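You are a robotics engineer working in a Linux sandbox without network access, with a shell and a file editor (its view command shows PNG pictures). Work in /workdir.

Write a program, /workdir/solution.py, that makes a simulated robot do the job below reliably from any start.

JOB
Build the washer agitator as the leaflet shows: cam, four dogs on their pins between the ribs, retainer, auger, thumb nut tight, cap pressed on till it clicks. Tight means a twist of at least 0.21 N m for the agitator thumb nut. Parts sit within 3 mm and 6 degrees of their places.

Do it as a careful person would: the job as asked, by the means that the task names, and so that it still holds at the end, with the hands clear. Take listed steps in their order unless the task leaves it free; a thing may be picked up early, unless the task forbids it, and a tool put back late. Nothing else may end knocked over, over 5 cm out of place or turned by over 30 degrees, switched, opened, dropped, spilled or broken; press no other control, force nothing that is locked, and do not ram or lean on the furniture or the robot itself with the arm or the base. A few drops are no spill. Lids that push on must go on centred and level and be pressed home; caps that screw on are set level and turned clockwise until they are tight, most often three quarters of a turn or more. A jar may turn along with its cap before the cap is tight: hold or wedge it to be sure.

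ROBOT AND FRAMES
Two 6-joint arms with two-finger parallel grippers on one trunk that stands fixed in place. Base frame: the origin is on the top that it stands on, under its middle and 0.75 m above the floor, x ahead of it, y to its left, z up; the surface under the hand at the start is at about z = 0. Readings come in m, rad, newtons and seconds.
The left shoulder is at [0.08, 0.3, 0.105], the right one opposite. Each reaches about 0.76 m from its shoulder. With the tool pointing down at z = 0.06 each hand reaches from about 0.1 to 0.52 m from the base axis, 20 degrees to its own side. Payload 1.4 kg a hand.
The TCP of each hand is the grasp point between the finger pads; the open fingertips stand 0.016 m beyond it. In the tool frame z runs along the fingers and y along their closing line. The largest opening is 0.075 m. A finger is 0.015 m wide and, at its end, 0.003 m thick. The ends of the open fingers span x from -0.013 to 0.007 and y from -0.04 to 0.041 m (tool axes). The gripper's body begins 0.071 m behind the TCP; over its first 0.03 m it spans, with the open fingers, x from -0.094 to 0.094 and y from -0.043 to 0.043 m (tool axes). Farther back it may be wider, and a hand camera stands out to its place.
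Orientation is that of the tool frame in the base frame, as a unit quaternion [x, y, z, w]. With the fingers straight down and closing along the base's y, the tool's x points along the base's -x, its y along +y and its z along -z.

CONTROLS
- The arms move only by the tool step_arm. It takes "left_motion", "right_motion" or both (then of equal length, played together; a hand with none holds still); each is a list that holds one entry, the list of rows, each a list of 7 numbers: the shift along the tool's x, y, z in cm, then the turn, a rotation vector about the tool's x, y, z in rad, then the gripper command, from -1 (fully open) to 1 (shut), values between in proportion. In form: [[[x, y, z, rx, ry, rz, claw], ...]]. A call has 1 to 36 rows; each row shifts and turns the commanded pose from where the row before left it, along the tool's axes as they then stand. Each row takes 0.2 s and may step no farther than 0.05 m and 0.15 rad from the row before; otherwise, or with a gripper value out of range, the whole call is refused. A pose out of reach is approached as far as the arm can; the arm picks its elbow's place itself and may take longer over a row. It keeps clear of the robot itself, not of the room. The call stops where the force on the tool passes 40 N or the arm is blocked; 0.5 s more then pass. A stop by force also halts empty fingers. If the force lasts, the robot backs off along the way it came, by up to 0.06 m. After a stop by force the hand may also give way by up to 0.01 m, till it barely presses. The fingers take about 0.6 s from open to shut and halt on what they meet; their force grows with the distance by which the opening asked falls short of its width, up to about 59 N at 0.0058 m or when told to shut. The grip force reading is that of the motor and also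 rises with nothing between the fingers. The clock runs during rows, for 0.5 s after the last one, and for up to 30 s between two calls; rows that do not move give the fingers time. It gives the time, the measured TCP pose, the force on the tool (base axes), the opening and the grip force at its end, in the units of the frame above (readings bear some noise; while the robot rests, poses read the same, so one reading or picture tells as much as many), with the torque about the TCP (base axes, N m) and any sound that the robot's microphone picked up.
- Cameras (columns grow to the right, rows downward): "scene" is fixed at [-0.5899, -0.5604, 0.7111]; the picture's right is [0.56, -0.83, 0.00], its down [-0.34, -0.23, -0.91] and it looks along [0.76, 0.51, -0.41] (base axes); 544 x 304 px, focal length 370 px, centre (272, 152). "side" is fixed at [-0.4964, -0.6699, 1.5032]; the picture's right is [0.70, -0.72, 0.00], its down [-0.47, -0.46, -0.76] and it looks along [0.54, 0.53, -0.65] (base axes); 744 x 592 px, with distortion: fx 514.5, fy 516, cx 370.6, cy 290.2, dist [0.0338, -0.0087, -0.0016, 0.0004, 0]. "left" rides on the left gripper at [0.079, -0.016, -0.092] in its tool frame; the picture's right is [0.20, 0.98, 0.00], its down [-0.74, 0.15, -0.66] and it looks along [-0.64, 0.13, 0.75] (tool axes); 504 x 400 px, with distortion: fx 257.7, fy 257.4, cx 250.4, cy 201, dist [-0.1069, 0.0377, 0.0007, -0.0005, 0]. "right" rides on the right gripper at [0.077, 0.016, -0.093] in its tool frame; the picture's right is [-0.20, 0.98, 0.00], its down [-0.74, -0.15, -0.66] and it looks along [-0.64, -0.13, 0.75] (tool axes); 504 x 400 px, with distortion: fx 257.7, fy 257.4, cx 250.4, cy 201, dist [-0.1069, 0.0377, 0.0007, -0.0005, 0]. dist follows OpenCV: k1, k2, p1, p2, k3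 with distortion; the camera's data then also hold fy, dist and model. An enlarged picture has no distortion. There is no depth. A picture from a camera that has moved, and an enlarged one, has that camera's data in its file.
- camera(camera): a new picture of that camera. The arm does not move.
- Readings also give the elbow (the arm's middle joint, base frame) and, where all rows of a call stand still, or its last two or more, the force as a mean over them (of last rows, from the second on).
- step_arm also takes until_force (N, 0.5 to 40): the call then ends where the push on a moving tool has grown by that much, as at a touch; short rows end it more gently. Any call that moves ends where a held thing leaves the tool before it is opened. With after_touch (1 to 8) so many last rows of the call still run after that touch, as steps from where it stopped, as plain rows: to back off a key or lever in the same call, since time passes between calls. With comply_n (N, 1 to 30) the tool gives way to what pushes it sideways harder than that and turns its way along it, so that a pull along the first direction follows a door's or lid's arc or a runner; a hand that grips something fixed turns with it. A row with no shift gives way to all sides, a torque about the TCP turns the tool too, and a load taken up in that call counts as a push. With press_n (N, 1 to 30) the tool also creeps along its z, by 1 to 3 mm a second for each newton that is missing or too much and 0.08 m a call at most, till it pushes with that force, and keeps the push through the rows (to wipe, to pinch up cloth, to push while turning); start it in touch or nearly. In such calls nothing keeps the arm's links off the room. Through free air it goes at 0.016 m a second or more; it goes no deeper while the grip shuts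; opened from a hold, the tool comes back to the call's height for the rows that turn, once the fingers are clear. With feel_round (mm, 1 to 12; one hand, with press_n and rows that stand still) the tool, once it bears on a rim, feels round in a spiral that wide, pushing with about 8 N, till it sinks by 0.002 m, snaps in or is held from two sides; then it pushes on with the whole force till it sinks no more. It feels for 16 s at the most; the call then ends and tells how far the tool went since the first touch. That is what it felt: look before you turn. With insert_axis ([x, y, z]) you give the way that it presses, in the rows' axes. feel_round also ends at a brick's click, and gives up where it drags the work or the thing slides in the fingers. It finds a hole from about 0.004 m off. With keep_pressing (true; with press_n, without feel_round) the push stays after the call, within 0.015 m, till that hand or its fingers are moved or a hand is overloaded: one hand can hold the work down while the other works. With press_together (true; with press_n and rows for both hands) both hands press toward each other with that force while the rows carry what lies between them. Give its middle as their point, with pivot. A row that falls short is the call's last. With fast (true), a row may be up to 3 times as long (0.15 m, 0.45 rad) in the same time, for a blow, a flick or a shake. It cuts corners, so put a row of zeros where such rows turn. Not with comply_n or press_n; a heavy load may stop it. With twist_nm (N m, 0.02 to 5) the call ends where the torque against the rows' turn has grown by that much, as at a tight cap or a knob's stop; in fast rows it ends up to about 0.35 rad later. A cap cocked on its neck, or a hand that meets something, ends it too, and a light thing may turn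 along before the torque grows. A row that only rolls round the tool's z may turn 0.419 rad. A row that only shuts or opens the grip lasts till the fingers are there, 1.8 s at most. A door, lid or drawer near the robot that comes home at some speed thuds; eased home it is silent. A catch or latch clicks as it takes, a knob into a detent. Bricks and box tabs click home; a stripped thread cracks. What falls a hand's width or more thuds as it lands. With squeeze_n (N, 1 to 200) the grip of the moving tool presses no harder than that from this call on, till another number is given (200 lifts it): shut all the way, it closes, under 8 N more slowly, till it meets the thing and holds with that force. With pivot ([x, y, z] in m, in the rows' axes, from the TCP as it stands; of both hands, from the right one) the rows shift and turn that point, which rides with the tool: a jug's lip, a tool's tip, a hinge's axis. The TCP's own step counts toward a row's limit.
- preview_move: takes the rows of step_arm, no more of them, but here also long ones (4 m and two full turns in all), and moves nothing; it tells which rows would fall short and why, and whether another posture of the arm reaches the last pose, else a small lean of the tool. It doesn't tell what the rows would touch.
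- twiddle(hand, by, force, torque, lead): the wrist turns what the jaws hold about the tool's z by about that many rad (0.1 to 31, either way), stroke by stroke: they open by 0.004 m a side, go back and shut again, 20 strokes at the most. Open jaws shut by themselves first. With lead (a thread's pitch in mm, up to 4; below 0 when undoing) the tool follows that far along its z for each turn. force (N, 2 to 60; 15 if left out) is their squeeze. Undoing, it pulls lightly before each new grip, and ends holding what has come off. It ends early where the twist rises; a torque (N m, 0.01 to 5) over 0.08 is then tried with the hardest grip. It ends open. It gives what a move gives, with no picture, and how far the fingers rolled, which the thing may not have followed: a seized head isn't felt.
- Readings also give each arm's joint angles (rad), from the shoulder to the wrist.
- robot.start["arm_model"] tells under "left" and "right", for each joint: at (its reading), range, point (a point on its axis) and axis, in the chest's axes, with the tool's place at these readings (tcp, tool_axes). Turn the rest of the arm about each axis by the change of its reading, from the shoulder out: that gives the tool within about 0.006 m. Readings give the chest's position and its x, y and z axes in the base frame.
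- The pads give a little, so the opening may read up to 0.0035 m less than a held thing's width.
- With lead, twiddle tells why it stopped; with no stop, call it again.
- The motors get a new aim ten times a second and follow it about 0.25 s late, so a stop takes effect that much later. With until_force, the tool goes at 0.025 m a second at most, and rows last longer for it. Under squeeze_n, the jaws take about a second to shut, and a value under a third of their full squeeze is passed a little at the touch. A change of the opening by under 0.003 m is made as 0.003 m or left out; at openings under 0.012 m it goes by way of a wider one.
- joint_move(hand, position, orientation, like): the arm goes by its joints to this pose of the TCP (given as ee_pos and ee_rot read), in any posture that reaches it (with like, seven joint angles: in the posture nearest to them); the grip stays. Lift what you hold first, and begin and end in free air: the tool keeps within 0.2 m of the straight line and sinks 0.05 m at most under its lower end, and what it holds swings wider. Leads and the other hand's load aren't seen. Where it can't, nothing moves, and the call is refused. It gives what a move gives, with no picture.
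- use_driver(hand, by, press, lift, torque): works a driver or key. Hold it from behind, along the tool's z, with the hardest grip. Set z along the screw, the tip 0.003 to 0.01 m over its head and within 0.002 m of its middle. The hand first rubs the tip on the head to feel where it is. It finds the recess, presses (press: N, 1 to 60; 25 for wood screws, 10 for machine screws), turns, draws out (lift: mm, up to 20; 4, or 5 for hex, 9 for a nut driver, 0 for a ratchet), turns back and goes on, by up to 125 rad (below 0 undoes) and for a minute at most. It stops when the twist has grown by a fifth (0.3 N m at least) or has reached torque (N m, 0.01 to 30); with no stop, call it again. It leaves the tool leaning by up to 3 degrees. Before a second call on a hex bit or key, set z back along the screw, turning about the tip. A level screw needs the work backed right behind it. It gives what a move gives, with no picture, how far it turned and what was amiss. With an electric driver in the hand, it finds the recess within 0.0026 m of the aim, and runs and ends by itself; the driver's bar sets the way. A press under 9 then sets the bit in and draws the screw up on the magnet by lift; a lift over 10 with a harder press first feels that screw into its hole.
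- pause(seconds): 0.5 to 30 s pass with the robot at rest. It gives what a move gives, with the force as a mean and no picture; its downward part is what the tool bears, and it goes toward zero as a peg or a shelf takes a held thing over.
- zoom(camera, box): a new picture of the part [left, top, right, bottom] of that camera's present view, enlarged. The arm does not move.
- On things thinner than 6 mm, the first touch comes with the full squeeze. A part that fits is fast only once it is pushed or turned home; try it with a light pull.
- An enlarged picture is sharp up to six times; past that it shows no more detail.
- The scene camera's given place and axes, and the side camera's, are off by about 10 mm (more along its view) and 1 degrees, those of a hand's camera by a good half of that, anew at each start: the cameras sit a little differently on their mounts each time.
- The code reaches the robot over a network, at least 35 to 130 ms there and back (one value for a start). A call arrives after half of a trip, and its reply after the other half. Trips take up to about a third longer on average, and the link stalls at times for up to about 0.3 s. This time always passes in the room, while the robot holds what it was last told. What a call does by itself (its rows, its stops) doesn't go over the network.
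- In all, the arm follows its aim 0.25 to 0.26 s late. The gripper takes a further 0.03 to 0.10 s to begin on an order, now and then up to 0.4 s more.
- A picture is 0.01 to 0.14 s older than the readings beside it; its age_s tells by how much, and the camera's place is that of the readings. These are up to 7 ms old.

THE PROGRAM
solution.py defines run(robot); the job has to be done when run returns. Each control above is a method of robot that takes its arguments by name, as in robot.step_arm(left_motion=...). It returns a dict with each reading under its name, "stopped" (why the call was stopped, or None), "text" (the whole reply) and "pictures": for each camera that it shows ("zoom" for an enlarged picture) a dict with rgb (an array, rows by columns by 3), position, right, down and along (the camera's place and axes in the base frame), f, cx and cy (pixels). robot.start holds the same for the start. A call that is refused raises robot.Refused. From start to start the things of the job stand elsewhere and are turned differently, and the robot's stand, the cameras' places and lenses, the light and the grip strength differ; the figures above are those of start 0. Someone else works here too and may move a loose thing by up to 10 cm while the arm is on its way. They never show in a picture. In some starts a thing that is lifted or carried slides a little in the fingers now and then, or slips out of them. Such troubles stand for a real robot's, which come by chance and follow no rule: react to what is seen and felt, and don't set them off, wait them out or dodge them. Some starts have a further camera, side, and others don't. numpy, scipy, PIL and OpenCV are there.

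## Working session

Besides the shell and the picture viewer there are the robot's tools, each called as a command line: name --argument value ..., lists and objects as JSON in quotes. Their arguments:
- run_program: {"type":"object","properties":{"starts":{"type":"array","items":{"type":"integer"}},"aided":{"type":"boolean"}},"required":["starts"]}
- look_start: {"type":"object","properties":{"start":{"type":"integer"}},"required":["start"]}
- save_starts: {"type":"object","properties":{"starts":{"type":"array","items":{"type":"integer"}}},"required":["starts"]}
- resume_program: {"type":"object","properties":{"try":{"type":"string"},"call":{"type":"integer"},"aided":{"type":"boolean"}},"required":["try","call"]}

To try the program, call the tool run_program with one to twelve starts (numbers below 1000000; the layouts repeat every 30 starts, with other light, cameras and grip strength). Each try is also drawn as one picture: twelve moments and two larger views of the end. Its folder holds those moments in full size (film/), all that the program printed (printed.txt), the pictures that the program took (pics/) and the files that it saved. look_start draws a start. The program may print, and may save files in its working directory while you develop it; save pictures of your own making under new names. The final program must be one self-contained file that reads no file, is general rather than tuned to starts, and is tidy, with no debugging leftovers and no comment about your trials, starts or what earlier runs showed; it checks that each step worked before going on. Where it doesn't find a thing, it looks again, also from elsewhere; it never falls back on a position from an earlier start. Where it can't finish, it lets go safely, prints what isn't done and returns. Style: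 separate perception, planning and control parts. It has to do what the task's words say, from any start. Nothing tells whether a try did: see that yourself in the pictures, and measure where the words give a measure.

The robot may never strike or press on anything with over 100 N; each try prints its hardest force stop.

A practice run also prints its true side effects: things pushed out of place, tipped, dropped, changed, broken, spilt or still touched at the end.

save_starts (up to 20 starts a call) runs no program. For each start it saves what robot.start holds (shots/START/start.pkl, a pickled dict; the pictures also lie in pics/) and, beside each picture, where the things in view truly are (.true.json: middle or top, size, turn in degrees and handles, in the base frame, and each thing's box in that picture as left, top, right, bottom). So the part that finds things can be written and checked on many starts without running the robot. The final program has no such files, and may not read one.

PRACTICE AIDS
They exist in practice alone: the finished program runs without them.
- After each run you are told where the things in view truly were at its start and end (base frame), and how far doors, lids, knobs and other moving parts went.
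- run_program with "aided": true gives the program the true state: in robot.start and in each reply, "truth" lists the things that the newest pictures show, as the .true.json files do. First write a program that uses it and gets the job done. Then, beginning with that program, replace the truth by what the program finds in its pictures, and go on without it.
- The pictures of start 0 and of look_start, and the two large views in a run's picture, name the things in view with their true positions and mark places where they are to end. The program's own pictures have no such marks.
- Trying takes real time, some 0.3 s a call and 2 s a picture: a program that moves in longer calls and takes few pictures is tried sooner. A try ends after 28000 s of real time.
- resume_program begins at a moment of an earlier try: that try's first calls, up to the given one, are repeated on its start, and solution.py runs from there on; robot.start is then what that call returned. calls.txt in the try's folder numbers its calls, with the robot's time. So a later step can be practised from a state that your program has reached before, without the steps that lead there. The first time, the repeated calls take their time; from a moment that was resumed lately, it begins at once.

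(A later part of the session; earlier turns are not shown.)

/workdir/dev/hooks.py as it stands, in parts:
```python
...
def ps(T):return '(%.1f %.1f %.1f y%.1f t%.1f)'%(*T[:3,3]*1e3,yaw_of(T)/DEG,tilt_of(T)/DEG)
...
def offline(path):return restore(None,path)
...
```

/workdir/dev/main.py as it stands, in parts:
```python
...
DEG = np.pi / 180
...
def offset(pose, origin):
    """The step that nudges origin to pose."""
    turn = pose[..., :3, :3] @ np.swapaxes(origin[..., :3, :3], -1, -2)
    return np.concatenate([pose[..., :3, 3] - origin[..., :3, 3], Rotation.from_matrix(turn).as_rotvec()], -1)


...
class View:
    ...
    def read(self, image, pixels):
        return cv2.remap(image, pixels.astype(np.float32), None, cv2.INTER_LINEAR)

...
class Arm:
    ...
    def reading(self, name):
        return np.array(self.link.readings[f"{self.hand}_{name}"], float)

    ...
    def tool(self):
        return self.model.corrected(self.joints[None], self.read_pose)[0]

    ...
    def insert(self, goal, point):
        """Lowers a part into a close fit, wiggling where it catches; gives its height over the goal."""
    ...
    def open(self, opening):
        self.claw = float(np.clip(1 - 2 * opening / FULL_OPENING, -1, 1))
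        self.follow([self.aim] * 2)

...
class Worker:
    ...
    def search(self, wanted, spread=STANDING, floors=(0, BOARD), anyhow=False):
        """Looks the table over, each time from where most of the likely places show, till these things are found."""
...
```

```bash
cd /workdir; cat dev/hooks.py; awk '/^c2[5-8][0-9]/' runs/033_start64/log.txt | cut -c1-250 | head -80
```

```text
"""dev-only instrumentation: logs fits, saves overlays and state"""
import sys,pickle,time,os,traceback,builtins,io
import main
from main import *
np.set_printoptions(suppress=True,linewidth=200,precision=1)
N=[0];CALLS=[0];TRUTH=[];JOB=[None]
_out=[None]
def log(*a):
    if _out[0] is None:_out[0]=open('log.txt','a',buffering=1)
    builtins.print(*a,file=_out[0])
def say(*a):log('!! c%d'%CALLS[0],*a);builtins.print('c%d'%CALLS[0],*a)
main.print=say
def all_kinds():return [k for k in vars(main).values() if isinstance(k,Kind)]+list(getattr(main,'POSTURES',[]))
def name_of(shape):
    for k in all_kinds():
        if shape[0] is k.shape[0]:return k.name
    return 'fingers'
class Pk(pickle.Pickler):
    def persistent_id(s,o):
        if isinstance(o,Kind):return ('kind',o.name)
        if isinstance(o,list) and o and isinstance(o[0],Lathe):
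            for k in all_kinds():
                if o is k.shape:return ('shape',k.name)
        if JOB[0] is not None and o is JOB[0].link.robot:return ('robot','')
class Un(pickle.Unpickler):
    robot=None
    def persistent_load(s,p):
        if p[0]=='robot':return s.robot
        k={k.name:k for k in all_kinds()}[p[1]];return k if p[0]=='kind' else k.shape
def slim(view):
    v=copy.copy(view);v.rgb=cv2.imencode('.webp',(view.rgb*255).round().clip(0,255).astype(np.uint8),[cv2.IMWRITE_WEBP_QUALITY,101])[1];v.lab=None
    for key in('edge_field','colours'):v.__dict__.pop(key,None)
    return v
def fat(v):
    v.rgb=cv2.imdecode(v.rgb,1).astype(np.float32)/255;v.lab=cv2.cvtColor(v.rgb,cv2.COLOR_RGB2Lab);return v
def overlay(view,items):
    im=(np.clip(view.rgb,0,1)*255).astype(np.uint8).copy()
    for shape,pose,col in items:
        P,_=view.outline(shape,pose,6)
        for u in view.pixels(apply(pose,P)):cv2.circle(im,tuple(np.round(u*16).astype(int)),12,col,-1,cv2.LINE_AA,4)
    return im
def ps(T):return '(%.1f %.1f %.1f y%.1f t%.1f)'%(*T[:3,3]*1e3,yaw_of(T)/DEG,tilt_of(T)/DEG)
def keep(view,n,items,text,data):
    N[0]+=1;os.makedirs('fits',exist_ok=True);im=overlay(view,items)
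    cv2.putText(im,'%d %s'%(N[0],text),(4,390),0,.6,(255,0,255),2);cv2.imwrite('fits/%03d.jpg'%N[0],im[...,::-1])
    with open('fits/%03d.pkl'%N[0],'wb') as f:Pk(f).dump((slim(view),n,*data))
_track=main.track
def track_(view,shape,expected,*a,**k):
    t=time.process_time();f=_track(view,shape,expected,*a,**k);n=name_of(shape);d=offset(f.pose,expected);t=time.process_time()-t
    keep(view,n,[(shape,f.pose,(255,0,0))],'%s %.2f'%(n,f.score),(expected,a,k,f))
    log('  #%d c%d %s %s %.2f'%(N[0],CALLS[0],sys._getframe(1).f_code.co_name,n,f.score),ps(f.pose),'d',d[:3]*1e3,d[3:]/DEG,'%.1fs'%t)
    return f
main.track=track=track_
_detect=main.detect
def detect_(view,kind,*a,**k):
    t=time.process_time();fs=_detect(view,kind,*a,**k);t=time.process_time()-t
    keep(view,kind.name,[(kind.shape,f.pose,(255,0,0)) for f in fs],'detect '+kind.name,(None,a,k,fs))
    log('  #%d c%d detect %s'%(N[0],CALLS[0],kind.name),*['%.2f %s'%(f.score,ps(f.pose)) for f in fs],'%.1fs'%t);return fs
main.detect=detect=detect_
_anyhow=main.fit_anyhow
def anyhow_(view,kind,place):
    t=time.process_time();f=_anyhow(view,kind,place);t=time.process_time()-t
    keep(view,kind.name,[(kind.shape,f.pose,(255,0,0))],'any %s %.2f'%(kind.name,f.score),(place,(),{},f))
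    log('  #%d c%d anyhow %s %.2f'%(N[0],CALLS[0],kind.name,f.score),ps(f.pose),'mid',apply(f.pose,kind.middle)*1e3,'from',place*1e3,'%.1fs'%t);return f
main.fit_anyhow=anyhow_
def skin(k):return k.skin
def extent(k):return k.middle,k.radius
class OldFit(tuple):
    def __new__(c,*a):return main.Fit(*a) if len(a)==4 else main.Fit(a[0],a[1],0,a[2])
Un.find_class=lambda s,m,n:OldFit if n=='Fit' else pickle.Unpickler.find_class(s,m,n)
def load_fit(run,i):
    v,n,expected,a,k,f=Un(open('%s/fits/%03d.pkl'%(run,i),'rb')).load()
    return fat(v),{k.name:k for k in all_kinds()}.get(n),expected,a,k,f
_call=Link.call
def call_(self,control,**k):
    CALLS[0]+=1
    if CALLS[0]>1900:raise SystemExit('too many calls')
    r=_call(self,control,**k)
    if r.get('stopped'):log('  c%d STOP'%CALLS[0],r['stopped'])
    if r.get('heard'):log('  c%d HEARD'%CALLS[0],r['heard'])
    for line in r.get('text','').split('\n'):
        if control=='step_arm' and not line.startswith(('left','right','time_s','chest','truth','stops so far','heard','stopped','head pan')):log('  c%d TEXT'%CALLS[0],line[:300])
    if r.get('truth'):
        TRUTH[:]=r['truth']
        with open('truth.txt','a') as f:builtins.print('c%d'%CALLS[0],truths(),file=f)
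    return r
def truths(near=None):
    return '; '.join('%s %s y%s t%s'%(t['name'].replace('agitator ',''),(np.array(t['centre'])*1e3).round().astype(int),t.get('yaw'),t.get('tilt')) for t in TRUTH
        if ('agitator' in t['name'] or 'retainer' in t['name']) and 'leaflet' not in t['name'] and (near is None or norm(np.array(t['centre'][:2])-near[:2])<.06))
Link.call=call_
def after(cls,name,fn):
    old=getattr(cls,name)
    def new(self,*a,**k):
        c=CALLS[0];r=old(self,*a,**k)
        try:s=fn(self,r,*a,**k)
        except Exception as e:s=('LOGERR',repr(e))
        if s:log('   c%d-%d %s'%(c+1,CALLS[0],name),*s)
        return r
    setattr(cls,name,new)
lag=lambda a:offset(a.read_pose,a.aim)
after(Arm,'drive',lambda a,r,path,*x:(norm(lag(a)[:3])>.009 or norm(lag(a)[3:])>.04) and('SHORT',a.hand,lag(a)*1e3,a.joints/DEG,path[-1]/DEG))
after(Arm,'shut',lambda a,r,*x:('%.1f mm %.0f N'%(a.opening*1e3,a.reading('gripper_force')),))
after(Arm,'settle',lambda a,r,goal,point=np.zeros(3),within=.0007:within<.0011 and(a.miss(goal,point)*1e3,'lag',lag(a)[:3]*1e3))
after(Arm,'lower',lambda a,r,goal,point,**k:(a.miss(goal,point)*1e3,'lag',lag(a)[:3]*1e3,'F',a.reading('force')))
after(Arm,'wiggle',lambda a,r,radius:(radius*1e3,ps(a.tool),'F',a.reading('force')))
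after(Arm,'swing',lambda a,r,c,angle,*x,**k:angle<0 and('%.0f'%(angle/DEG),r,ps(a.tool),'F',a.reading('force'),'T',a.reading('torque')*100,'op %.1f'%(a.opening*1e3)))
after(Arm,'push_down',lambda a,r,f:(f,ps(a.tool),'F',a.reading('force')))
after(Worker,'calibrate',lambda w,r,*x:(w.arm.model.errors[:6]/DEG,w.arm.model.errors[6:9]*1e3,w.arm.model.errors[9:12]/DEG,w.arm.model.errors[12:]*1e3))
after(Worker,'check_seat',lambda w,r,part,guide,seat:(offset(part.pose,levelled(guide.pose)@seat)*(1e3,1e3,1e3,1/DEG,1/DEG,1/DEG),truths(part.pose[:3,3])))
after(Worker,'start_thread',lambda w,r,*a:(ps(w.arm.tool),w.arm.reading('force')))
after(Worker,'shift_base',lambda w,r,base,step:(step*1e3,ps(base.pose)))
after(Arm,'twist',lambda a,r:('%.2f'%r,))
after(Worker,'take',lambda w,r,t,*x:(w.arm.hand,t.kind.name,ps(t.pose)))
def save(job,tag):
    d=dict(vars(job));d['steps']=len(job.steps)
    if d.get('middle_view'):d['middle_view']=slim(d['middle_view'])
    r=job.link.readings;job.link.readings={k:v for k,v in r.items() if k not in('pictures','truth')}
    with open('state_%s.pkl'%tag,'wb') as f:Pk(f).dump((d,CALLS[0],N[0]))
    job.link.readings=r
def restore(robot,path):
    u=Un(open(path,'rb'));u.robot=robot;d,CALLS[0],N[0]=u.load()
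    job=Job.__new__(Job);W,A,L=main.Worker,main.Arm,main.Link;main.Worker=main.Arm=main.Link=lambda *a:None
    try:job.__init__(robot)
    finally:main.Worker,main.Arm,main.Link=W,A,L
    d['steps']=job.steps[-d['steps']:]
    if d.get('middle_view'):fat(d['middle_view'])
    vars(job).update(d);job.setbacks=0
    for w in(job.left,job.right):w.arm.model.errors=np.r_[w.arm.model.errors,0][:13]
    job.workers=[job.left,job.right];JOB[0]=job;return job
def offline(path):return restore(None,path)
_attempt=Job.attempt
def attempt_(job,name,step):
    JOB[0]=job;log('== c%d %s t=%.0f cpu=%.0f wall=%s rss=%d'%(CALLS[0],name,job.link.readings['time_s'],time.process_time(),time.strftime('%H:%M:%S'),__import__('resource').getrusage(0).ru_maxrss/1024));save(job,'c%d'%CALLS[0]);return _attempt(job,name,step)
Job.attempt=attempt_
_recover=Worker.recover
def recover_(w):
    save(JOB[0],'r%d'%CALLS[0]);log('== c%d recover'%CALLS[0],w.arm.hand,'opening %.1f'%(w.arm.opening*1e3));return _recover(w)
Worker.recover=recover_
```

```bash
cd /workdir; sed -n 258,292p runs/033_start64/calls.txt | cut -c1-330
```

```text
258 422.5 s step_arm
259 422.6 s zoom
260 423.5 s zoom
261 425.6 s step_arm
262 430.2 s step_arm
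263 430.3 s zoom
264 432.1 s step_arm
265 432.9 s step_arm
266 433.6 s step_arm
267 434.6 s step_arm
268 435.4 s step_arm
269 436.1 s step_arm
270 436.9 s step_arm
271 437.7 s step_arm
272 438.5 s step_arm
273 439.4 s joint_move
274 440.3 s step_arm
275 441.7 s step_arm
276 447.1 s step_arm
277 447.2 s zoom
278 449.0 s step_arm
279 454.4 s step_arm
280 454.4 s zoom
281 456.2 s step_arm
282 457.0 s step_arm
283 457.9 s step_arm
284 458.7 s step_arm
285 459.5 s step_arm
286 460.3 s step_arm
287 461.1 s step_arm
288 461.9 s step_arm
289 462.8 s joint_move
290 463.7 s step_arm
291 465.1 s step_arm
292 470.3 s step_arm
```

```bash
cd /workdir; grep -n "== c260" runs/033_start64/log.txt; awk '/== c260/{p=1} p' runs/033_start64/log.txt | cut -c1-250 | head -40; grep -E "^c(25[0-9]|26[0-9]|277)" runs/033_start64/truth.txt | tail -3 | cut -c1-600
```

```text
112:== c260 fit dog 1 t=422 cpu=126 wall=08:01:21 rss=214
== c260 fit dog 1 t=422 cpu=126 wall=08:01:21 rss=214
  #70 c263 sight dog 0.70 (187.8 68.4 2.1 y-109.7 t0.5) d [1.5 0.1 0.8] [0.3 0.4 0.4] 0.5s
!! c272 Trying to fit dog 1: the right arm fell short of its aim.
== c272 recover right opening 41.8
  #71 c277 sight base 0.75 (178.1 -105.1 0.5 y78.7 t0.2) d [-0.7 -0.4  0.4] [ 0.2  0.2 -0. ] 0.3s
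  #72 c280 sight dog 0.70 (187.7 67.9 2.6 y-109.5 t0.5) d [-0.1 -0.4  0.5] [0.2 0.5 0.2] 0.5s
!! c288 Trying to fit dog 1: the right arm fell short of its aim.
== c288 recover right opening 41.8
  #73 c293 sight base 0.74 (178.8 -105.1 0.7 y78.6 t0.3) d [ 0.7 -0.   0.2] [ 0.3  0.1 -0.1] 0.3s
  #74 c296 sight dog 0.69 (187.8 67.8 2.8 y-109.6 t0.5) d [ 0.1 -0.2  0.1] [ 0.2  0.5 -0.1] 0.5s
!! c304 Trying to fit dog 1: the right arm fell short of its aim.
== c304 recover right opening 41.8
  #75 c309 sight base 0.75 (178.5 -105.2 0.7 y78.6 t0.3) d [-0.3 -0.1  0. ] [ 0.3  0.1 -0. ] 0.3s
  #76 c312 sight dog 0.67 (187.7 67.8 2.9 y-109.6 t0.6) d [-0.1  0.1  0.1] [0.2 0.5 0. ] 0.5s
!! c321 Trying to fit dog 1: the right arm fell short of its aim.
== c321 recover right opening 41.8
  #77 c326 sight base 0.71 (178.3 -105.3 0.3 y78.5 t0.3) d [-0.2 -0.1 -0.5] [ 0.2  0.2 -0.1] 0.3s
  #78 c329 sight dog 0.69 (187.7 68.0 2.8 y-109.7 t0.6) d [-0.   0.1 -0.1] [ 0.3  0.5 -0.1] 0.5s
!! c337 Trying to fit dog 1: the right arm fell short of its aim.
== c337 recover right opening 41.8
  #79 c342 sight base 0.72 (178.2 -104.8 0.5 y78.7 t0.4) d [-0.1  0.4  0.3] [0.3 0.2 0.2] 0.3s
  #80 c345 sight dog 0.68 (187.4 67.5 2.3 y-109.7 t0.5) d [-0.3 -0.5 -0.5] [ 0.3  0.4 -0. ] 0.6s
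!! c353 Trying to fit dog 1: the right arm fell short of its aim.
== c353 recover right opening 41.8
  #81 c358 sight base 0.73 (178.2 -104.8 0.5 y78.8 t0.3) d [ 0.   0.1 -0.1] [0.3 0.1 0.1] 0.3s
  #82 c361 sight dog 0.70 (187.5 67.7 2.8 y-109.6 t0.6) d [0.1 0.2 0.5] [0.2 0.6 0.1] 0.5s
!! c369 Trying to fit dog 1: the right arm fell short of its aim.
== c369 recover right opening 41.8
  #83 c374 sight base 0.72 (179.3 -105.2 0.8 y78.7 t0.2) d [ 1.1 -0.4  0.4] [ 0.2  0.1 -0.1] 0.3s
  #84 c377 sight dog 0.64 (187.6 68.1 2.7 y-109.6 t0.6) d [ 0.1  0.3 -0.1] [ 0.4  0.5 -0. ] 0.5s
!! c385 Trying to fit dog 1: the right arm fell short of its aim.
== c385 recover right opening 41.8
!! c389 Not done: fit dog 1; fit dog 2; fit dog 3; fit dog 4; fit the retainer; fit the auger; start the thumb nut; tighten the thumb nut; set the cap on; press the cap home; take the hands away
c268 base [ 177 -109   76] y79.0 t0; cam [ 177 -109   90] y154.0 t0; dog [325 265  15] y-177.0 t0; dog [323 221  15] y0.0 t0; dog [323 169  15] y0.0 t0; dog [185  56   7] y-111.0 t180; dog retainer [226 137  17] y-90.0 t0; auger [ 288 -408   50] y-87.0 t0; thumb nut [ 125 -334   14] y-160.0 t84; cap [ 338 -518   24] y-87.0 t0
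c269 base [ 177 -109   76] y79.0 t0; cam [ 177 -109   90] y154.0 t0; dog [325 265  15] y-177.0 t0; dog [323 221  15] y0.0 t0; dog [323 169  15] y0.0 t0; dog [185  56   7] y-111.0 t180; dog retainer [226 137  17] y-90.0 t0; auger [ 288 -408   50] y-87.0 t0; thumb nut [ 125 -334   14] y-160.0 t84; cap [ 338 -518   24] y-87.0 t0
c277 base [ 177 -109   76] y79.0 t0; cam [ 177 -109   90] y154.0 t0; dog [325 265  15] y-177.0 t0; dog [323 221  15] y0.0 t0; dog [323 169  15] y0.0 t0; dog [185  56   7] y-111.0 t180; dog retainer [226 137  17] y-90.0 t0; auger [ 288 -408   50] y-87.0 t0; thumb nut [ 125 -334   14] y-160.0 t84; cap [ 338 -518   24] y-87.0 t0
```

```bash
cd /workdir; cat > tmp/q64.py <<'E'
import sys; sys.path.insert(0,'/workdir/dev')
from hooks import *
for tag in ('c260','r272','r288'):
    job=offline('runs/033_start64/state_%s.pkl'%tag)
    a=job.right.arm
    print(tag,'tool',ps(a.tool),'read',ps(a.read_pose),'aim',ps(a.aim),'joints',a.joints/DEG,'F',a.reading('force'),'T',a.reading('torque'), 'elbow',a.reading('elbow')*1e3)
    print(' lag',offset(a.aim,a.read_pose)*(1e3,1e3,1e3,1/DEG,1/DEG,1/DEG))
    print(' axes',np.round(a.tool[:3,:3].T,2).tolist())
    print(' limits',a.model.limits.T/DEG)
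    print(' left',ps(job.left.arm.tool))
print(job.link.readings['text'])
E
python3 tmp/q64.py; ls runs/033_start64/film runs/033_start64/pics | tail -30
```

```text
c260 tool (176.6 -107.7 178.3 y-116.2 t166.4) read (168.2 -107.4 180.0 y-118.9 t165.4) aim (168.4 -107.3 181.8 y-118.9 t165.5) joints [ 58.6 -13.1 102.8  76.2  86.6  -2.5] F [-0.2 -2.3 -2.6] T [ 0.1 -0.   0. ] elbow [  39.1 -333.9  362. ]
 lag [ 0.2  0.1  1.8 -0.1  0.1  0. ]
 axes [[-0.43, -0.87, -0.24], [-0.9, 0.44, -0.01], [0.11, 0.21, -0.97]]
 limits [[-148.   -88.     2.   -88.     2.  -118. ]
 [ 173.   118.   125.5   88.   178.   118. ]]
 left (268.4 360.5 200.7 y179.4 t166.1)
r272 tool (186.8 63.1 28.7 y-19.7 t179.0) read (176.2 60.5 28.3 y-22.4 t178.3) aim (173.2 55.6 2.2 y-22.4 t177.5) joints [ 78.3  26.4  94.   58.2  89.1 -79.3] F [-1.6  1.1 12. ] T [ 0.2 -0.   0. ] elbow [  88.  -165.   342.1]
 lag [ -3.   -4.9 -26.1  -2.3   1.8   0. ]
 axes [[0.94, -0.34, 0.01], [-0.34, -0.94, -0.01], [0.01, 0.01, -1.0]]
 limits [[-148.   -88.     2.   -88.     2.  -118. ]
 [ 173.   118.   125.5   88.   178.   118. ]]
 left (268.4 360.5 200.7 y179.4 t166.1)
r288 tool (186.4 63.0 28.6 y-19.4 t179.1) read (175.8 60.4 28.2 y-22.0 t178.3) aim (173.5 55.2 2.8 y-21.9 t177.8) joints [ 78.3  26.3  94.1  58.3  88.9 -79.7] F [-1.6 -2.7  9.4] T [ 0.2 -0.   0. ] elbow [  88.  -165.9  342. ]
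 lag [ -2.3  -5.2 -25.4  -2.5   1.2   0.1]
 axes [[0.94, -0.33, 0.01], [-0.33, -0.94, -0.01], [0.01, 0.01, -1.0]]
 limits [[-148.   -88.     2.   -88.     2.  -118. ]
 [ 173.   118.   125.5   88.   178.   118. ]]
 left (268.4 360.5 200.7 y179.5 t166.1)
time_s: 461.9
left_ee_pos: [0.2706, 0.3657, 0.2044]
left_ee_rot: [-0.043, 0.988, -0.009, 0.148]
left_force: [0.5, -0.4, 1.2]
left_torque: [0.0, 0.04, -0.04]
left_opening: 0.0287
left_gripper_force: 0.0
left_joint angles: [-0.332, -0.237, 0.0, 1.703, 1.395, 1.471, -0.23]
left_elbow: [0.0201, 0.2861, 0.3619]
right_ee_pos: [0.1758, 0.0604, 0.0282]
right_ee_rot: [0.981, -0.191, -0.009, -0.012]
right_force: [-1.6, -2.7, 9.4]
right_torque: [0.2, -0.01, 0.03]
right_opening: 0.0418
right_gripper_force: 0.1
right_joint angles: [1.367, 0.459, 0.0, 1.642, 1.018, 1.552, -1.391]
right_elbow: [0.088, -0.1659, 0.342]
right joints allow a turn about the tool's z of: [3.665, -0.524]
chest position: [-0.0001, -0.0001, 0.105]
chest axes: [[1.0, 0.0, 0.0001], [0.0, 1.0, 0.0], [-0.0001, 0.0, 1.0]]
299_zoom.json
299_zoom.png
314_zoom.json
314_zoom.png
317_zoom.json
317_zoom.png
331_zoom.json
331_zoom.png
334_zoom.json
334_zoom.png
348_zoom.json
348_zoom.png
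351_zoom.json
351_zoom.png
366_zoom.json
366_zoom.png
369_zoom.json
369_zoom.png
382_zoom.json
382_zoom.png
386_zoom.json
386_zoom.png
399_zoom.json
399_zoom.png
402_zoom.json
402_zoom.png
416_zoom.json
416_zoom.png
419_zoom.json
419_zoom.png
```

```bash
cd /workdir; cat src/25_kinds.py
```

```text
# ======================================================================================
# The parts
# ======================================================================================

Grasp = namedtuple("Grasp", "tool width")  # the tool's pose in the part's frame, and the width between the pads


@dataclass(eq=False)
class Kind:
    name: str
    shape: list  # pieces; the first is the round body, with its origin at the middle of its foot
    colour: tuple  # ranges of hue, saturation and value, the table being white
    patch: tuple  # radius and height (mm) of a ring on its upper side that has this colour
    bulk: list  # cylinders that enclose it: x, y, radius, bottom, top (mm)
    period: int = 0  # degrees of turn after which it looks the same; 0 when round
    grasps: list = ()  # to fit it with,
    spare_grasps: list = ()  # further ones, only to move it from an awkward place,
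    tipping_grasps: list = ()  # and ones to stand it up again
    upset: int = 40  # degrees by which it may be tilted and still be picked up
    count: int = 1

    @cached_property
    def skin(self):
        """Points over its surface."""
        rings = []
        for x, y, radius, bottom, top in np.array(self.bulk) * MM:
            rings += [ring(r, bottom, 6 + int(r / 0.0015)) + (x, y, 0) for r in np.arange(radius, 0, -0.012)]
            rings.append(ring(radius, top, 6 + int(radius / 0.0015)) + (x, y, 0))
        return np.vstack(rings)

    @cached_property
    def middle(self):
        return (self.skin.min(0) + self.skin.max(0)) / 2

    @cached_property
    def radius(self):
        """Of a ball round its middle."""
        return norm(self.skin - self.middle).max()

    @cached_property
    def height(self):
        return self.skin[:, 2].max()


def grasps(width, tip, pitches, headings=(0,), x=0):
    """Grasps from above whose fingertips end tip mm over the part's foot."""
    return [Grasp(frame((x * MM, 0, tip * MM)) @ hand_frame((0, 0, 0), heading * DEG, pitch * DEG)
                  @ frame(-5.5 * np.tan(abs(pitch) * DEG) * MM * UP - FINGERTIPS), width * MM)
            for heading in headings for pitch in pitches]


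def slanted_grasps(width, middle, depth, pitches, headings=(0,), turn=(0, 0, 0)):
    """Grasps, all turned about the part's middle, whose fingertips end depth mm beyond that."""
    centre = frame(np.array(middle) * MM, np.array(turn) * DEG)
    return [Grasp(centre @ hand_frame((0, 0, 0), heading * DEG, pitch * DEG) @ frame(depth * MM * UP - FINGERTIPS),
                  width * MM) for heading in headings for pitch in pitches]


def stack(*tiers):
    """Coaxial cylinders from the foot up, each given by its radius and top."""
    return [(0, 0, radius, 0, top) for radius, top in tiers]


LEANS = (-36, -28, -20, -10, 20, 30, 40)
FROM_THE_SIDE = (-90, -68, -60, -52, -45, 54, 60, 68, 75, 90)
FROM_BELOW = (-148, -142, -136, 144, 150, 156)
BASE = Kind("base", base_shape(), ((185, 240), (0.1, 0.6), (0.2, 0.85)), (80, 23),
            stack((100, 21), (88, 25), (75, 29), (62, 33), (49, 72), (5, 151))
            + [(x, y, 6, 0, z) for r, top in ((54, 55), (63, 52), (72, 49), (81, 45), (90, 39))
               for x, y, z in around(ring(r, top, 4), 45)],
            90, grasps(7.5, 128, (0, 10, 20, 30)), upset=0)
CAM = Kind("cam", cam_shape(), ((38, 62), (0.45, 1), (0.6, 2)), (38, 6),
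           stack((43, 6), (11, 36)) + [(x, y, 2.6, 6, z) for x, y, z in np.vstack(
               by_each_pin([(0, 0, 15), (12.5, -7.9, 4), (12.5, 7.9, 4)]))],
           90, grasps(22, 21, (0, 9, 13, 18, 24), range(0, 90, 15)), grasps(22, 21, LEANS, range(0, 90, 30)))
DOG = Kind("dog", dog_shape(), ((205, 232), (0.5, 1), (0.45, 2)), (5.2, 14),
           [(0, 0, 7, 0, 14), (8, 0, 6.5, 0, 14), (15, 0, 6, 0, 14)], 360,
           grasps(26.8, 4, (0, 10), (90, 270), x=6.6),
           grasps(26.8, 4, LEANS, (90, 270), x=6.6) + grasps(13.6, 4, (0, 10, *LEANS), (0, 180), x=3),
           slanted_grasps(26.8, (6.6, 0, 7), 1, FROM_THE_SIDE, (90, 270))
           + slanted_grasps(14, (9, 0, 7), 2, (-15, 15), (0, 180), (90, 0, 0))
           + slanted_grasps(14, (9, 0, 7), 2, (-15, 15), (0, 180), (-90, 0, 0)), upset=90, count=4)
RETAINER = Kind("retainer", retainer_shape(), ((0, 360), (0, 0.2), (0.35, 0.85)), (31, 3),
                stack((41, 3), (16, 17)), 0, grasps(32, 5.5, (0, 10, 17, 24)), grasps(32, 5.5, LEANS))
AUGER = Kind("auger", auger_shape(), ((0, 360), (0, 0.15), (0.8, 2)), (14, 84),
             stack((61, 42), (49, 50), (38, 60), (26, 84)), 360,
             grasps(52, 65, (20, 27, 34, 41), range(0, 360, 20)), grasps(52, 65, (-20, -10, 0, 10)))
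NUT = Kind("thumb nut", nut_shape(), ((0, 360), (0, 0.45), (0, 0.36)), (7, 15),
           stack((14, 15)), 0, grasps(28, 4.5, (5, 10, 14, 18, 24, 30)), grasps(28, 4.5, (0, *LEANS)),
           slanted_grasps(28, (0, 0, 7.5), 3, FROM_THE_SIDE + FROM_BELOW)
           + slanted_grasps(15, (0, 0, 7.5), 6, (-15, 0, 15), (90, 270), (0, 90, 0)), upset=180)
CAP = Kind("cap", cap_shape(), ((168, 200), (0.4, 1), (0.3, 1.2)), (15, 31),
           stack((26.5, 31)), 0, grasps(52.5, 14, (0, 10, 17, 24)), grasps(52.5, 14, LEANS),
           slanted_grasps(52.5, (0, 0, 13), 4, FROM_THE_SIDE + FROM_BELOW)
           + slanted_grasps(30, (0, 0, 15), 0, (-15, 0, 15), (90, 270), (0, 90, 0)), upset=180)
KINDS = [BASE, AUGER, CAM, RETAINER, CAP, DOG, NUT]  # in the order of their size

ANY_TURN = np.array([spin(angle * DEG) for angle in range(0, 360, 15)])
HUB_GRASPS = grasps(22, 25, (0, 10, 20))  # to turn the cam with the dogs on it
NUT_SEAT = 84 * MM  # over the auger's foot, when screwed home


class Fitting:
    """How a part goes onto its guide, in heights over its seat (mm).

    At clear it passes over the guide, at looks it is sighted together with it, at mouth the close fit begins.
    """

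    def __init__(self, guide, seats, clear, looks, mouth):
        self.guide, self.seats = guide, seats
        self.clear, self.looks, self.mouth = clear * MM, np.array(looks) * MM, mouth * MM


FITTINGS = {
    CAM: Fitting(BASE, raised(ANY_TURN, 72 * MM), 93, (93, 83), 79),
    DOG: Fitting(CAM, DOG_SEATS, 30, (30, 20), 15.5),
    RETAINER: Fitting(CAM, raised(ANY_TURN, 21.5 * MM), 72, (72, 25), 14.5),
    AUGER: Fitting(BASE, raised(ANY_TURN, 58 * MM), 107, (46,), 40),
    NUT: Fitting(AUGER, raised(ANY_TURN, NUT_SEAT + 6 * MM), 18, (18, 8), 3.5),
    CAP: Fitting(AUGER, raised(ANY_TURN, 77 * MM), 37, (37, 14), 7),
}


@dataclass(eq=False)
class Thing:
    kind: Kind
    pose: np.ndarray
    riders: list = field(default_factory=list)  # the parts that are fitted onto it

    @property
    def middle(self):
        return apply(self.pose, self.kind.middle)

    @property
    def ground(self):
        """The point under its middle at the height of its lowest point."""
        return np.r_[self.middle[:2], apply(resting(self.pose), self.kind.skin)[:, 2].min()]

    def move_to(self, pose):
        for rider in self.riders:
            rider.move_to(levelled(pose) @ inverse(levelled(self.pose)) @ rider.pose)
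        self.pose = pose

    def with_riders(self):
        return [self] + [thing for rider in self.riders for thing in rider.with_riders()]


class Scene:
    """The things outside the hands. Of one that is sought, the pose only tells where to begin looking."""

    def __init__(self):
        sides = {BASE: -0.14, AUGER: -0.44, CAP: -0.44, NUT: -0.44, CAM: 0.27, RETAINER: 0.27, DOG: 0.27}
        self.sought = [Thing(kind, frame((0.28, sides[kind], 0))) for kind in KINDS for _ in range(kind.count)]
        self.standing = []

    def things(self, *spared):
        return [thing for root in self.standing for thing in root.with_riders() if thing not in spared]

    def loose(self, kind):
        return [thing for thing in self.standing if thing.kind is kind]

    def fitted(self, kind):
        return [thing for base in self.loose(BASE) for thing in base.with_riders() if thing.kind is kind]

    def lose(self, thing):
        self.standing.remove(thing)
        self.sought.append(thing)

    def find(self, thing, pose):
        thing.move_to(pose)
        self.sought.remove(thing)
        self.standing.append(thing)

    def join(self, part, guide):
        self.standing.remove(part)
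        guide.riders.append(part)
```

View /workdir/runs/033_start64/fits/070.jpg

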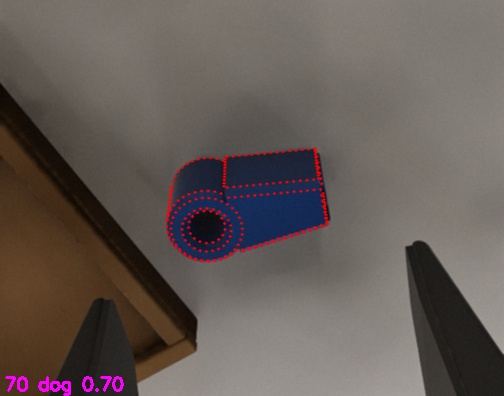

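```bash
cd /workdir; cat dev/dogyaw.py | head -40; python3 dev/dogyaw.py 033 | cut -c1-220 | tail -30; grep -n "c[0-9]* " runs/033_start69/printed.txt | cut -c1-200
```

```text
import re,sys,glob,numpy as np
for d in sorted(sum([glob.glob('/workdir/runs/%s*/truth.txt'%a) for a in sys.argv[1:]],[])):
    hist={};cam=None
    for l in open(d):
        c=int(l.split()[0][1:]);T=[(m[1].strip(),np.array(list(map(float,m.groups()[1:4]))),float(m[5])) for m in re.finditer(r'([a-z ]+) \[ *(-?\d+) +(-?\d+) +(-?\d+)\] y(-?[\d.]+)',l)]
        cams=[t for t in T if t[0].endswith('cam') and 88<t[1][2]<92]
        if not cams:continue
        _,p,y=cams[0]
        for n,q,yd in T:
            if n.endswith('dog') and 83<q[2]<87:
                k=int(round((np.degrees(np.arctan2(*(q-p)[1::-1]))-y-12)/90))%4
                e=(yd-y-75+45)%90-45
                h=hist.setdefault(k,[])
                if not h or abs(h[-1][1]-e)>1.1:h.append((c,e))
    print(d.split('/')[3],' | '.join(' '.join('%d:%.0f'%x for x in h) for h in hist.values()))
033_start62 241:0 | 305:0 | 381:-1 | 461:0
033_start63 277:0 | 342:0 | 420:0 | 542:-1
033_start64 
033_start65 243:1 324:-1 405:1 | 307:0 325:2 659:4 | 385:1 | 466:5
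033_start66 759:0 | 759:0 | 759:0 | 759:-1
033_start67 244:1 | 320:-1 | 383:0 | 463:-1
033_start68 242:0 | 301:-1 | 377:1 395:-2 | 464:-1 637:-3
033_start69 234:-1 315:-6 | 297:0 | 375:0 | 462:-1
033_start70 644:-1 | 644:0 | 644:-1 | 644:0
033_start71 249:0 408:-2 | 309:-1 411:-3 | 389:0 | 467:0
033_start72 846:0 | 846:1 | 846:0 | 846:0
033_start75 325:-1 | 405:0 | 484:-1 | 559:-1
1:c71 LANDED cap [0.178, -0.397, 0.016] 180
2:c92 LANDED dog [0.327, 0.007, 0.006] 90
3:c846 The agitator is built.
```

```bash
cd /workdir; cat > tmp/missstat.py <<'E'
import re,glob,numpy as np
v=[]
for f in sorted(glob.glob('runs/0[23]*/log.txt')):
    L=open(f).read().split('\n')
    for i,l in enumerate(L[:-1]):
        if ' settle [' in l and ' shut ' in L[i+1]:
            m=[float(x) for x in re.search(r'\[(.*?)\]',l).group(1).split()]
            lag=[float(x) for x in re.findall(r'\[(.*?)\]',l)[1].split()]
            v.append((m[2],lag[2],f,l.split()[0]))
a=np.array([x[:2] for x in v]);print(len(a),np.percentile(a[:,0],[0,.1,1,50,99,100]),np.percentile(a[:,1],[0,.1,1,50,99,100]))
for x in sorted(v)[:6]:print(x)
for x in sorted(v,key=lambda x:-x[1])[:6]:print(x)
E
python3 tmp/missstat.py; grep -l "fell short" runs/0*/printed.txt
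```

```text
1610 [-1.6 -1.6 -1.4  0.   1.4  3.6] [-8.9    -5.0083 -3.3     1.1     5.7    18.7   ]
(-1.6, 0.4, 'runs/029_start25/log.txt', 'c598-601')
(-1.6, 4.8, 'runs/029_start16/log.txt', 'c439-439')
(-1.6, 18.7, 'runs/033_start72/log.txt', 'c238-247')
(-1.5, 1.0, 'runs/029_start17/log.txt', 'c586-593')
(-1.5, 3.1, 'runs/027_start5/log.txt', 'c66-66')
(-1.5, 4.1, 'runs/029_start24/log.txt', 'c481-481')
(-1.6, 18.7, 'runs/033_start72/log.txt', 'c238-247')
(-1.2, 12.9, 'runs/033_start69/log.txt', 'c186-193')
(-1.5, 7.9, 'runs/033_start75/log.txt', 'c129-130')
(0.7, 7.0, 'runs/031_start44/log.txt', 'c85-87')
(-1.3, 6.9, 'runs/028_start3/log.txt', 'c74-75')
(-0.7, 6.8, 'runs/031_start29/log.txt', 'c426-427')
runs/022_start0/printed.txt
runs/030_start34/printed.txt
runs/033_start64/printed.txt
runs/033_start72/printed.txt
```

```bash
cd /workdir; awk '/== c.* fit dog 1/{p=1} /== c.* fit dog 4/{p=0} p' runs/033_start69/log.txt | cut -c1-230 | head -70; grep -E "^c(234|297|30[0-9]|31[0-9]) " runs/033_start69/truth.txt | cut -c1-330 | awk '{k=$0; sub(/^c[0-9]+/,"",k); if(k!=p)print; p=k}'
```

```text
== c179 fit dog 1 t=288 cpu=70 wall=07:56:15 rss=211
  #52 c182 sight dog 0.79 (313.5 17.1 7.9 y17.4 t91.7) d [-7.7  5.9 -4.2] [3.7 0.8 0.4] 0.5s
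   c186-193 settle [-0.4 -0.2 -1.2 -3.9  2.3  2.2] lag [ 5.7  0.5 12.9]
   c194-194 shut 25.8 mm 21 N
  #53 c196 sight_load dog 0.88 (-4.3 6.7 19.1 y-90.4 t129.1) d [-0.4  0.1  0.3] [ 0.8  0.8 -0.8] 0.3s
   c180-196 take right dog (313.5 17.1 7.9 y17.4 t91.7)
  #54 c198 sight_load dog 0.87 (-4.2 6.7 19.0 y-90.3 t129.1) d [ 0.1 -0.  -0.1] [0.  0.1 0. ] 0.3s
   c200-204 lower [ 1.1  1.3 -0.3 11.  -5.3  1.8] lag [-0.6 -2.   9.1] F [-0.6 -2.2  2.2]
  #55 c208 anyhow dog 0.81 (148.1 19.0 0.9 y-89.8 t0.3) mid [148.1  12.    7.9] from [146.5  11.8   9.2] 9.3s
  #56 c212 sight dog 0.84 (147.4 21.0 1.0 y-89.2 t0.2) d [-0.6  2.   0.1] [ 0.1 -0.2  0.6] 0.6s
   c216-216 settle [-0.1 -0.1 -0.9 -3.3  0.3 -0.5] lag [0.9 1.8 3.7]
   c217-217 shut 26.0 mm 21 N
  #57 c219 sight_load dog 0.83 (0.3 -6.5 21.7 y89.9 t169.7) d [-0.1  0.1  0.2] [ 0.4  0.1 -0.1] 0.3s
   c209-219 take right dog (147.4 21.0 1.0 y-89.2 t0.2)
  #58 c221 sight_load dog 0.83 (0.1 -6.6 21.9 y89.9 t169.7) d [-0.1 -0.1  0.2] [ 0.1  0.1 -0. ] 0.3s
  #59 c222 sight cam 0.81 (224.7 -146.6 71.1 y-5.3 t0.4) d [-1.1  0.3 -0.1] [ 0.4 -0.  -0.1] 0.7s
  #60 c224 sight_load dog 0.84 (0.2 -6.6 21.9 y89.9 t169.5) d [ 0. -0.  0.] [0.  0.2 0. ] 0.3s
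  #61 c225 sight cam 0.84 (224.0 -146.7 71.0 y-5.3 t0.3) d [-0.8 -0.1 -0.1] [0.3 0.  0. ] 0.7s
   c226-226 settle [ 0.   0.2 -0.4 -2.3  1.7  0.6] lag [-0.7  0.9  0.4]
   c227-237 lower [ -0.   -0.1  -0.2 -13.5  11.    4.2] lag [-0.4  1.7  9.2] F [1.2 1.6 8.5]
  #62 c241 sight dog 0.81 (227.3 -117.5 77.6 y159.1 t0.5) d [0.6 0.3 0.3] [-0.4  0.3 -0.3] 0.4s
  #63 c242 sight cam 0.83 (224.5 -146.2 71.2 y-5.3 t0.4) d [0.6 0.5 0.1] [ 0.4 -0.   0.1] 0.7s
   c241-242 check_seat [ 0.1 -0.2  0.5 -0.4  0.3 -0.6] base [ 225 -149   76] y114.0 t0; cam [ 225 -149   90] y174.0 t0; dog [ 222 -117   85] y158.0 t180
== c242 fit dog 2 t=382 cpu=94 wall=07:58:37 rss=211
  #64 c246 sight dog 0.68 (389.8 166.6 9.8 y8.3 t0.2) d [-3.2 -0.3  8.3] [ 0.2  0.  -0.8] 0.6s
   c251-251 settle [-0.1  0.1 -0.5 -0.5  5.5 -2.5] lag [ 1.5 -0.3  3.6]
   c252-252 shut 26.0 mm 22 N
  #65 c254 sight_load dog 0.83 (0.8 6.4 19.5 y-91.5 t179.0) d [ 1.1 -0.2  0.2] [ 0.7  1.3 -1.5] 0.3s
   c244-254 take left dog (389.8 166.6 9.8 y8.3 t0.2)
  #66 c257 sight_load dog 0.83 (0.7 6.4 19.5 y-91.5 t179.0) d [-0.1  0.   0. ] [-0. -0. -0.] 0.3s
   c260-263 lower [-0.1 -0.1 -5.1 10.7  2.1  2.5] lag [ 1.1 -1.3  9.4] F [ 0.4 -2.   6.6]
  #67 c267 sight dog 0.79 (150.5 22.0 6.1 y-163.8 t0.4) d [0.4 1.9 1. ] [-0.2  0.3  1.3] 0.4s
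  #68 c271 sight dog 0.64 (143.6 24.2 3.2 y-163.5 t0.3) d [-6.9  2.2 -2.8] [0.2 0.2 0.3] 0.5s
   c275-275 settle [-0.1 -0.1 -1.  -9.5  0.4  1.8] lag [-0.2  1.8  4.2]
   c276-276 shut 26.0 mm 21 N
  #69 c278 sight_load dog 0.81 (-2.7 -6.5 21.7 y89.3 t179.7) d [-0.8  0.1  2.9] [ 0.   0.6 -0.6] 0.3s
   c269-278 take right dog (143.6 24.2 3.2 y-163.5 t0.3)
  #70 c280 sight_load dog 0.88 (-2.4 -6.5 21.4 y89.5 t179.8) d [ 0.3  0.  -0.4] [0.2 0.  0.2] 0.3s
  #71 c282 sight cam 0.76 (224.7 -150.0 70.7 y-5.4 t0.2) d [ 0.1 -3.9 -0.4] [ 0.1  0.2 -0.2] 0.8s
  #72 c286 sight_load dog 0.88 (-2.5 -6.5 21.5 y89.3 t179.6) d [-0.1  0.   0.1] [-0.3 -0.1 -0.2] 0.3s
  #73 c287 sight cam 0.78 (224.4 -149.1 70.5 y-5.0 t0.2) d [-0.3  0.9 -0.2] [0.1 0.2 0.4] 0.7s
   c288-289 settle [ 0.  -0.4  0.  -4.8  7.7 -0.4] lag [ 1.2 -0.8  0.3]
   c290-300 lower [ 0.5 -0.2  0.  -8.3 10.5  1.5] lag [-0.3  0.8  9.3] F [2.7 0.8 7.3]
  #74 c304 sight dog 0.80 (252.5 -151.6 76.9 y69.8 t0.5) d [-0.3 -0.1  0.5] [ 0.2  0.5 -0.1] 0.3s
  #75 c305 sight cam 0.78 (224.0 -149.2 71.0 y-4.7 t0.3) d [-0.4 -0.1  0.4] [0.1 0.2 0.4] 0.6s
   c304-305 check_seat [-0.4 -0.  -0.   0.2  0.5 -0.6] base [ 225 -149   76] y114.0 t0; cam [ 225 -149   90] y174.0 t0; dog [ 222 -117   85] y158.0 t180; dog [ 256 -145   85] y69.0 t0
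== c305 fit dog 3 t=467 cpu=103 wall=08:00:42 rss=211
  #76 c308 sight cam 0.80 (223.8 -147.4 70.3 y-4.6 t0.1) d [-0.2  1.8 -0.6] [0.1 0.1 0.1] 0.6s
  #77 c313 sight cam 0.80 (222.3 -146.9 70.9 y-4.7 t0.3) d [-1.5  0.5  0.6] [ 0.3  0.1 -0.2] 0.6s
   c314-314 settle [-0.4  0.2 -0.5 -1.4 -1.   5.2] lag [1.1 1.3 1.2]
   c315-315 shut 21.0 mm 20 N
   c316-316 swing -90 False (223.9 -148.7 112.1 y179.3 t179.4) F [ 1.  -0.7  0.1] T [4. 1. 7.] op 21.0
  #78 c320 sight cam 0.76 (223.9 -148.8 70.5 y-92.4 t0.2) d [ 1.6 -1.9 -0.4] [0.1 0.2 2.3] 0.7s
  #79 c324 sight dog 0.83 (392.8 226.9 11.2 y60.4 t0.4) d [2.3 1.6 1.9] [0.3 0.2 0.2] 0.5s
   c328-333 settle [-1.   0.2 -0.   1.5  1.9  3.1] lag [ 1.8 -1.4  0.5]
   c334-334 shut 26.0 mm 21 N
  #80 c336 sight_load dog 0.85 (0.3 -6.8 20.8 y89.8 t179.0) d [-0.5 -0.2  0.9] [ 0.2  0.6 -0.1] 0.3s
   c322-336 take left dog (392.8 226.9 11.2 y60.4 t0.4)
  #81 c338 sight_load dog 0.87 (0.1 -6.9 21.0 y89.9 t179.1) d [-0.2 -0.1  0.2] [ 0.2 -0.1  0.1] 0.3s
   c341-344 lower [-0.3  0.6 -4.7 11.4  4.3 -2.7] lag [-0.  -3.   8.2] F [-0.2 -1.1  4.7]
  #82 c348 sight dog 0.74 (149.7 22.2 5.4 y60.3 t0.1) d [-0.6  2.8  0.7] [0.  0.1 0.1] 0.2s
  #83 c352 sight dog 0.74 (145.2 22.5 0.5 y61.0 t0.3) d [-4.5  0.4 -4.9] [0.2 0.2 0.7] 0.5s
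   c356-356 settle [ 0.3 -0.  -0.5 -2.7  4.1 -2.3] lag [0.6 1.1 4.4]
   c357-357 shut 26.0 mm 23 N
  #84 c359 sight_load dog 0.85 (0.5 -6.4 19.1 y89.5 t178.5) d [ 0.5  0.2 -0.3] [-0.5  1.1 -0.5] 0.3s
   c350-359 take right dog (145.2 22.5 0.5 y61.0 t0.3)
  #85 c361 sight_load dog 0.86 (0.4 -6.4 19.2 y89.5 t178.4) d [-0.1 -0.   0.1] [ 0.   0.1 -0. ] 0.3s
  #86 c363 sight cam 0.79 (223.1 -146.9 70.5 y-92.4 t0.4) d [-0.8  1.9  0. ] [ 0.4  0.  -0. ] 0.7s
  #87 c365 sight_load dog 0.86 (0.4 -6.5 19.2 y89.5 t178.3) d [-0.  -0.   0.1] [0. 0. 0.] 0.3s
  #88 c366 sight cam 0.79 (222.6 -146.5 70.5 y-92.4 t0.4) d [-0.4  0.4 -0. ] [ 0.4 -0.1  0. ] 0.7s
c234 base [ 225 -149   76] y114.0 t0; cam [ 225 -149   90] y174.0 t0; dog [ 222 -117   86] y158.0 t179; dog [379 273  15] y9.0 t0; dog [396 233  15] y61.0 t0; dog [395 170  15] y9.0 t0; dog retainer [296 175  17] y-81.0 t0; auger [ 349 -376   50] y-115.0 t0; thumb nut [ 260 -460   16] y-115.0 t0; cap [ 178 -397   16] y-157.0 t18
c297 base [ 225 -149   76] y114.0 t0; cam [ 225 -149   90] y174.0 t0; dog [ 222 -117   85] y158.0 t180; dog [379 273  15] y9.0 t0; dog [396 233  15] y61.0 t0; dog [ 256 -145   86] y69.0 t1; dog retainer [296 175  17] y-81.0 t0; auger [ 349 -376   50] y-115.0 t0; thumb nut [ 260 -460   16] y-115.0 t0; cap [ 178 -397   16] y-157.0
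c300 base [ 225 -149   76] y114.0 t0; cam [ 225 -149   90] y174.0 t0; dog [ 222 -117   85] y158.0 t180; dog [379 273  15] y9.0 t0; dog [396 233  15] y61.0 t0; dog [ 256 -145   85] y69.0 t1; dog retainer [296 175  17] y-81.0 t0; auger [ 349 -376   50] y-115.0 t0; thumb nut [ 260 -460   16] y-115.0 t0; cap [ 178 -397   16] y-157.0
c302 base [ 225 -149   76] y114.0 t0; cam [ 225 -149   90] y174.0 t0; dog [ 222 -117   85] y158.0 t180; dog [379 273  15] y9.0 t0; dog [396 233  15] y61.0 t0; dog [ 256 -145   85] y69.0 t0; dog retainer [296 175  17] y-81.0 t0; auger [ 349 -376   50] y-115.0 t0; thumb nut [ 260 -460   16] y-115.0 t0; cap [ 178 -397   16] y-157.0
c315 base [ 225 -149   76] y114.0 t0; cam [ 224 -149   90] y175.0 t0; dog [ 220 -118   85] y154.0 t180; dog [379 273  15] y9.0 t0; dog [396 233  15] y61.0 t0; dog [ 255 -145   85] y70.0 t0; dog retainer [296 175  17] y-81.0 t0; auger [ 349 -376   50] y-115.0 t0; thumb nut [ 260 -460   16] y-115.0 t0; cap [ 178 -397   16] y-157.0
c316 base [ 225 -149   76] y114.0 t0; cam [ 224 -149   90] y87.0 t1; dog [ 256 -144   85] y66.0 t179; dog [379 273  15] y9.0 t0; dog [396 233  15] y61.0 t0; dog [ 229 -179   86] y-19.0 t1; dog retainer [296 175  17] y-81.0 t0; auger [ 349 -376   50] y-115.0 t0; thumb nut [ 260 -460   16] y-115.0 t0; cap [ 178 -397   16] y-157.0 
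c318 base [ 225 -149   76] y114.0 t0; cam [ 224 -149   90] y87.0 t0; dog [ 256 -144   85] y66.0 t180; dog [379 273  15] y9.0 t0; dog [396 233  15] y61.0 t0; dog [ 229 -179   85] y-18.0 t0; dog retainer [296 175  17] y-81.0 t0; auger [ 349 -376   50] y-115.0 t0; thumb nut [ 260 -460   16] y-115.0 t0; cap [ 178 -397   16] y-157.0 
```

```bash
cd /workdir; python3 dev/dogyaw.py 027 028 029 030 031 | cut -c1-220 | grep -E ":-?[3-9]"; python3 dev/dogyaw.py 027 028 029 030 031 | wc -l
```

```text
029_start25 204:0 540:2 | 265:1 | 339:-1 | 423:0 427:3
029_start26 209:0 384:-4 572:-1 | 274:-1 572:-3 | 366:0 385:-2 572:3 | 452:0
030_start33 787:1 | 787:-1 | 787:0 | 787:3
030_start35 288:2 642:5 | 364:0 | 426:-1 | 510:1
031_start43 202:0 559:5 | 263:-1 667:1 | 319:1 562:-1 | 403:0 559:-2
031_start45 185:0 | 248:1 267:3 | 361:0 | 448:0
031_start48 204:0 | 265:0 | 342:0 346:3 | 444:0
031_start50 200:0 205:3 | 266:1 | 327:0 | 404:0
40
```

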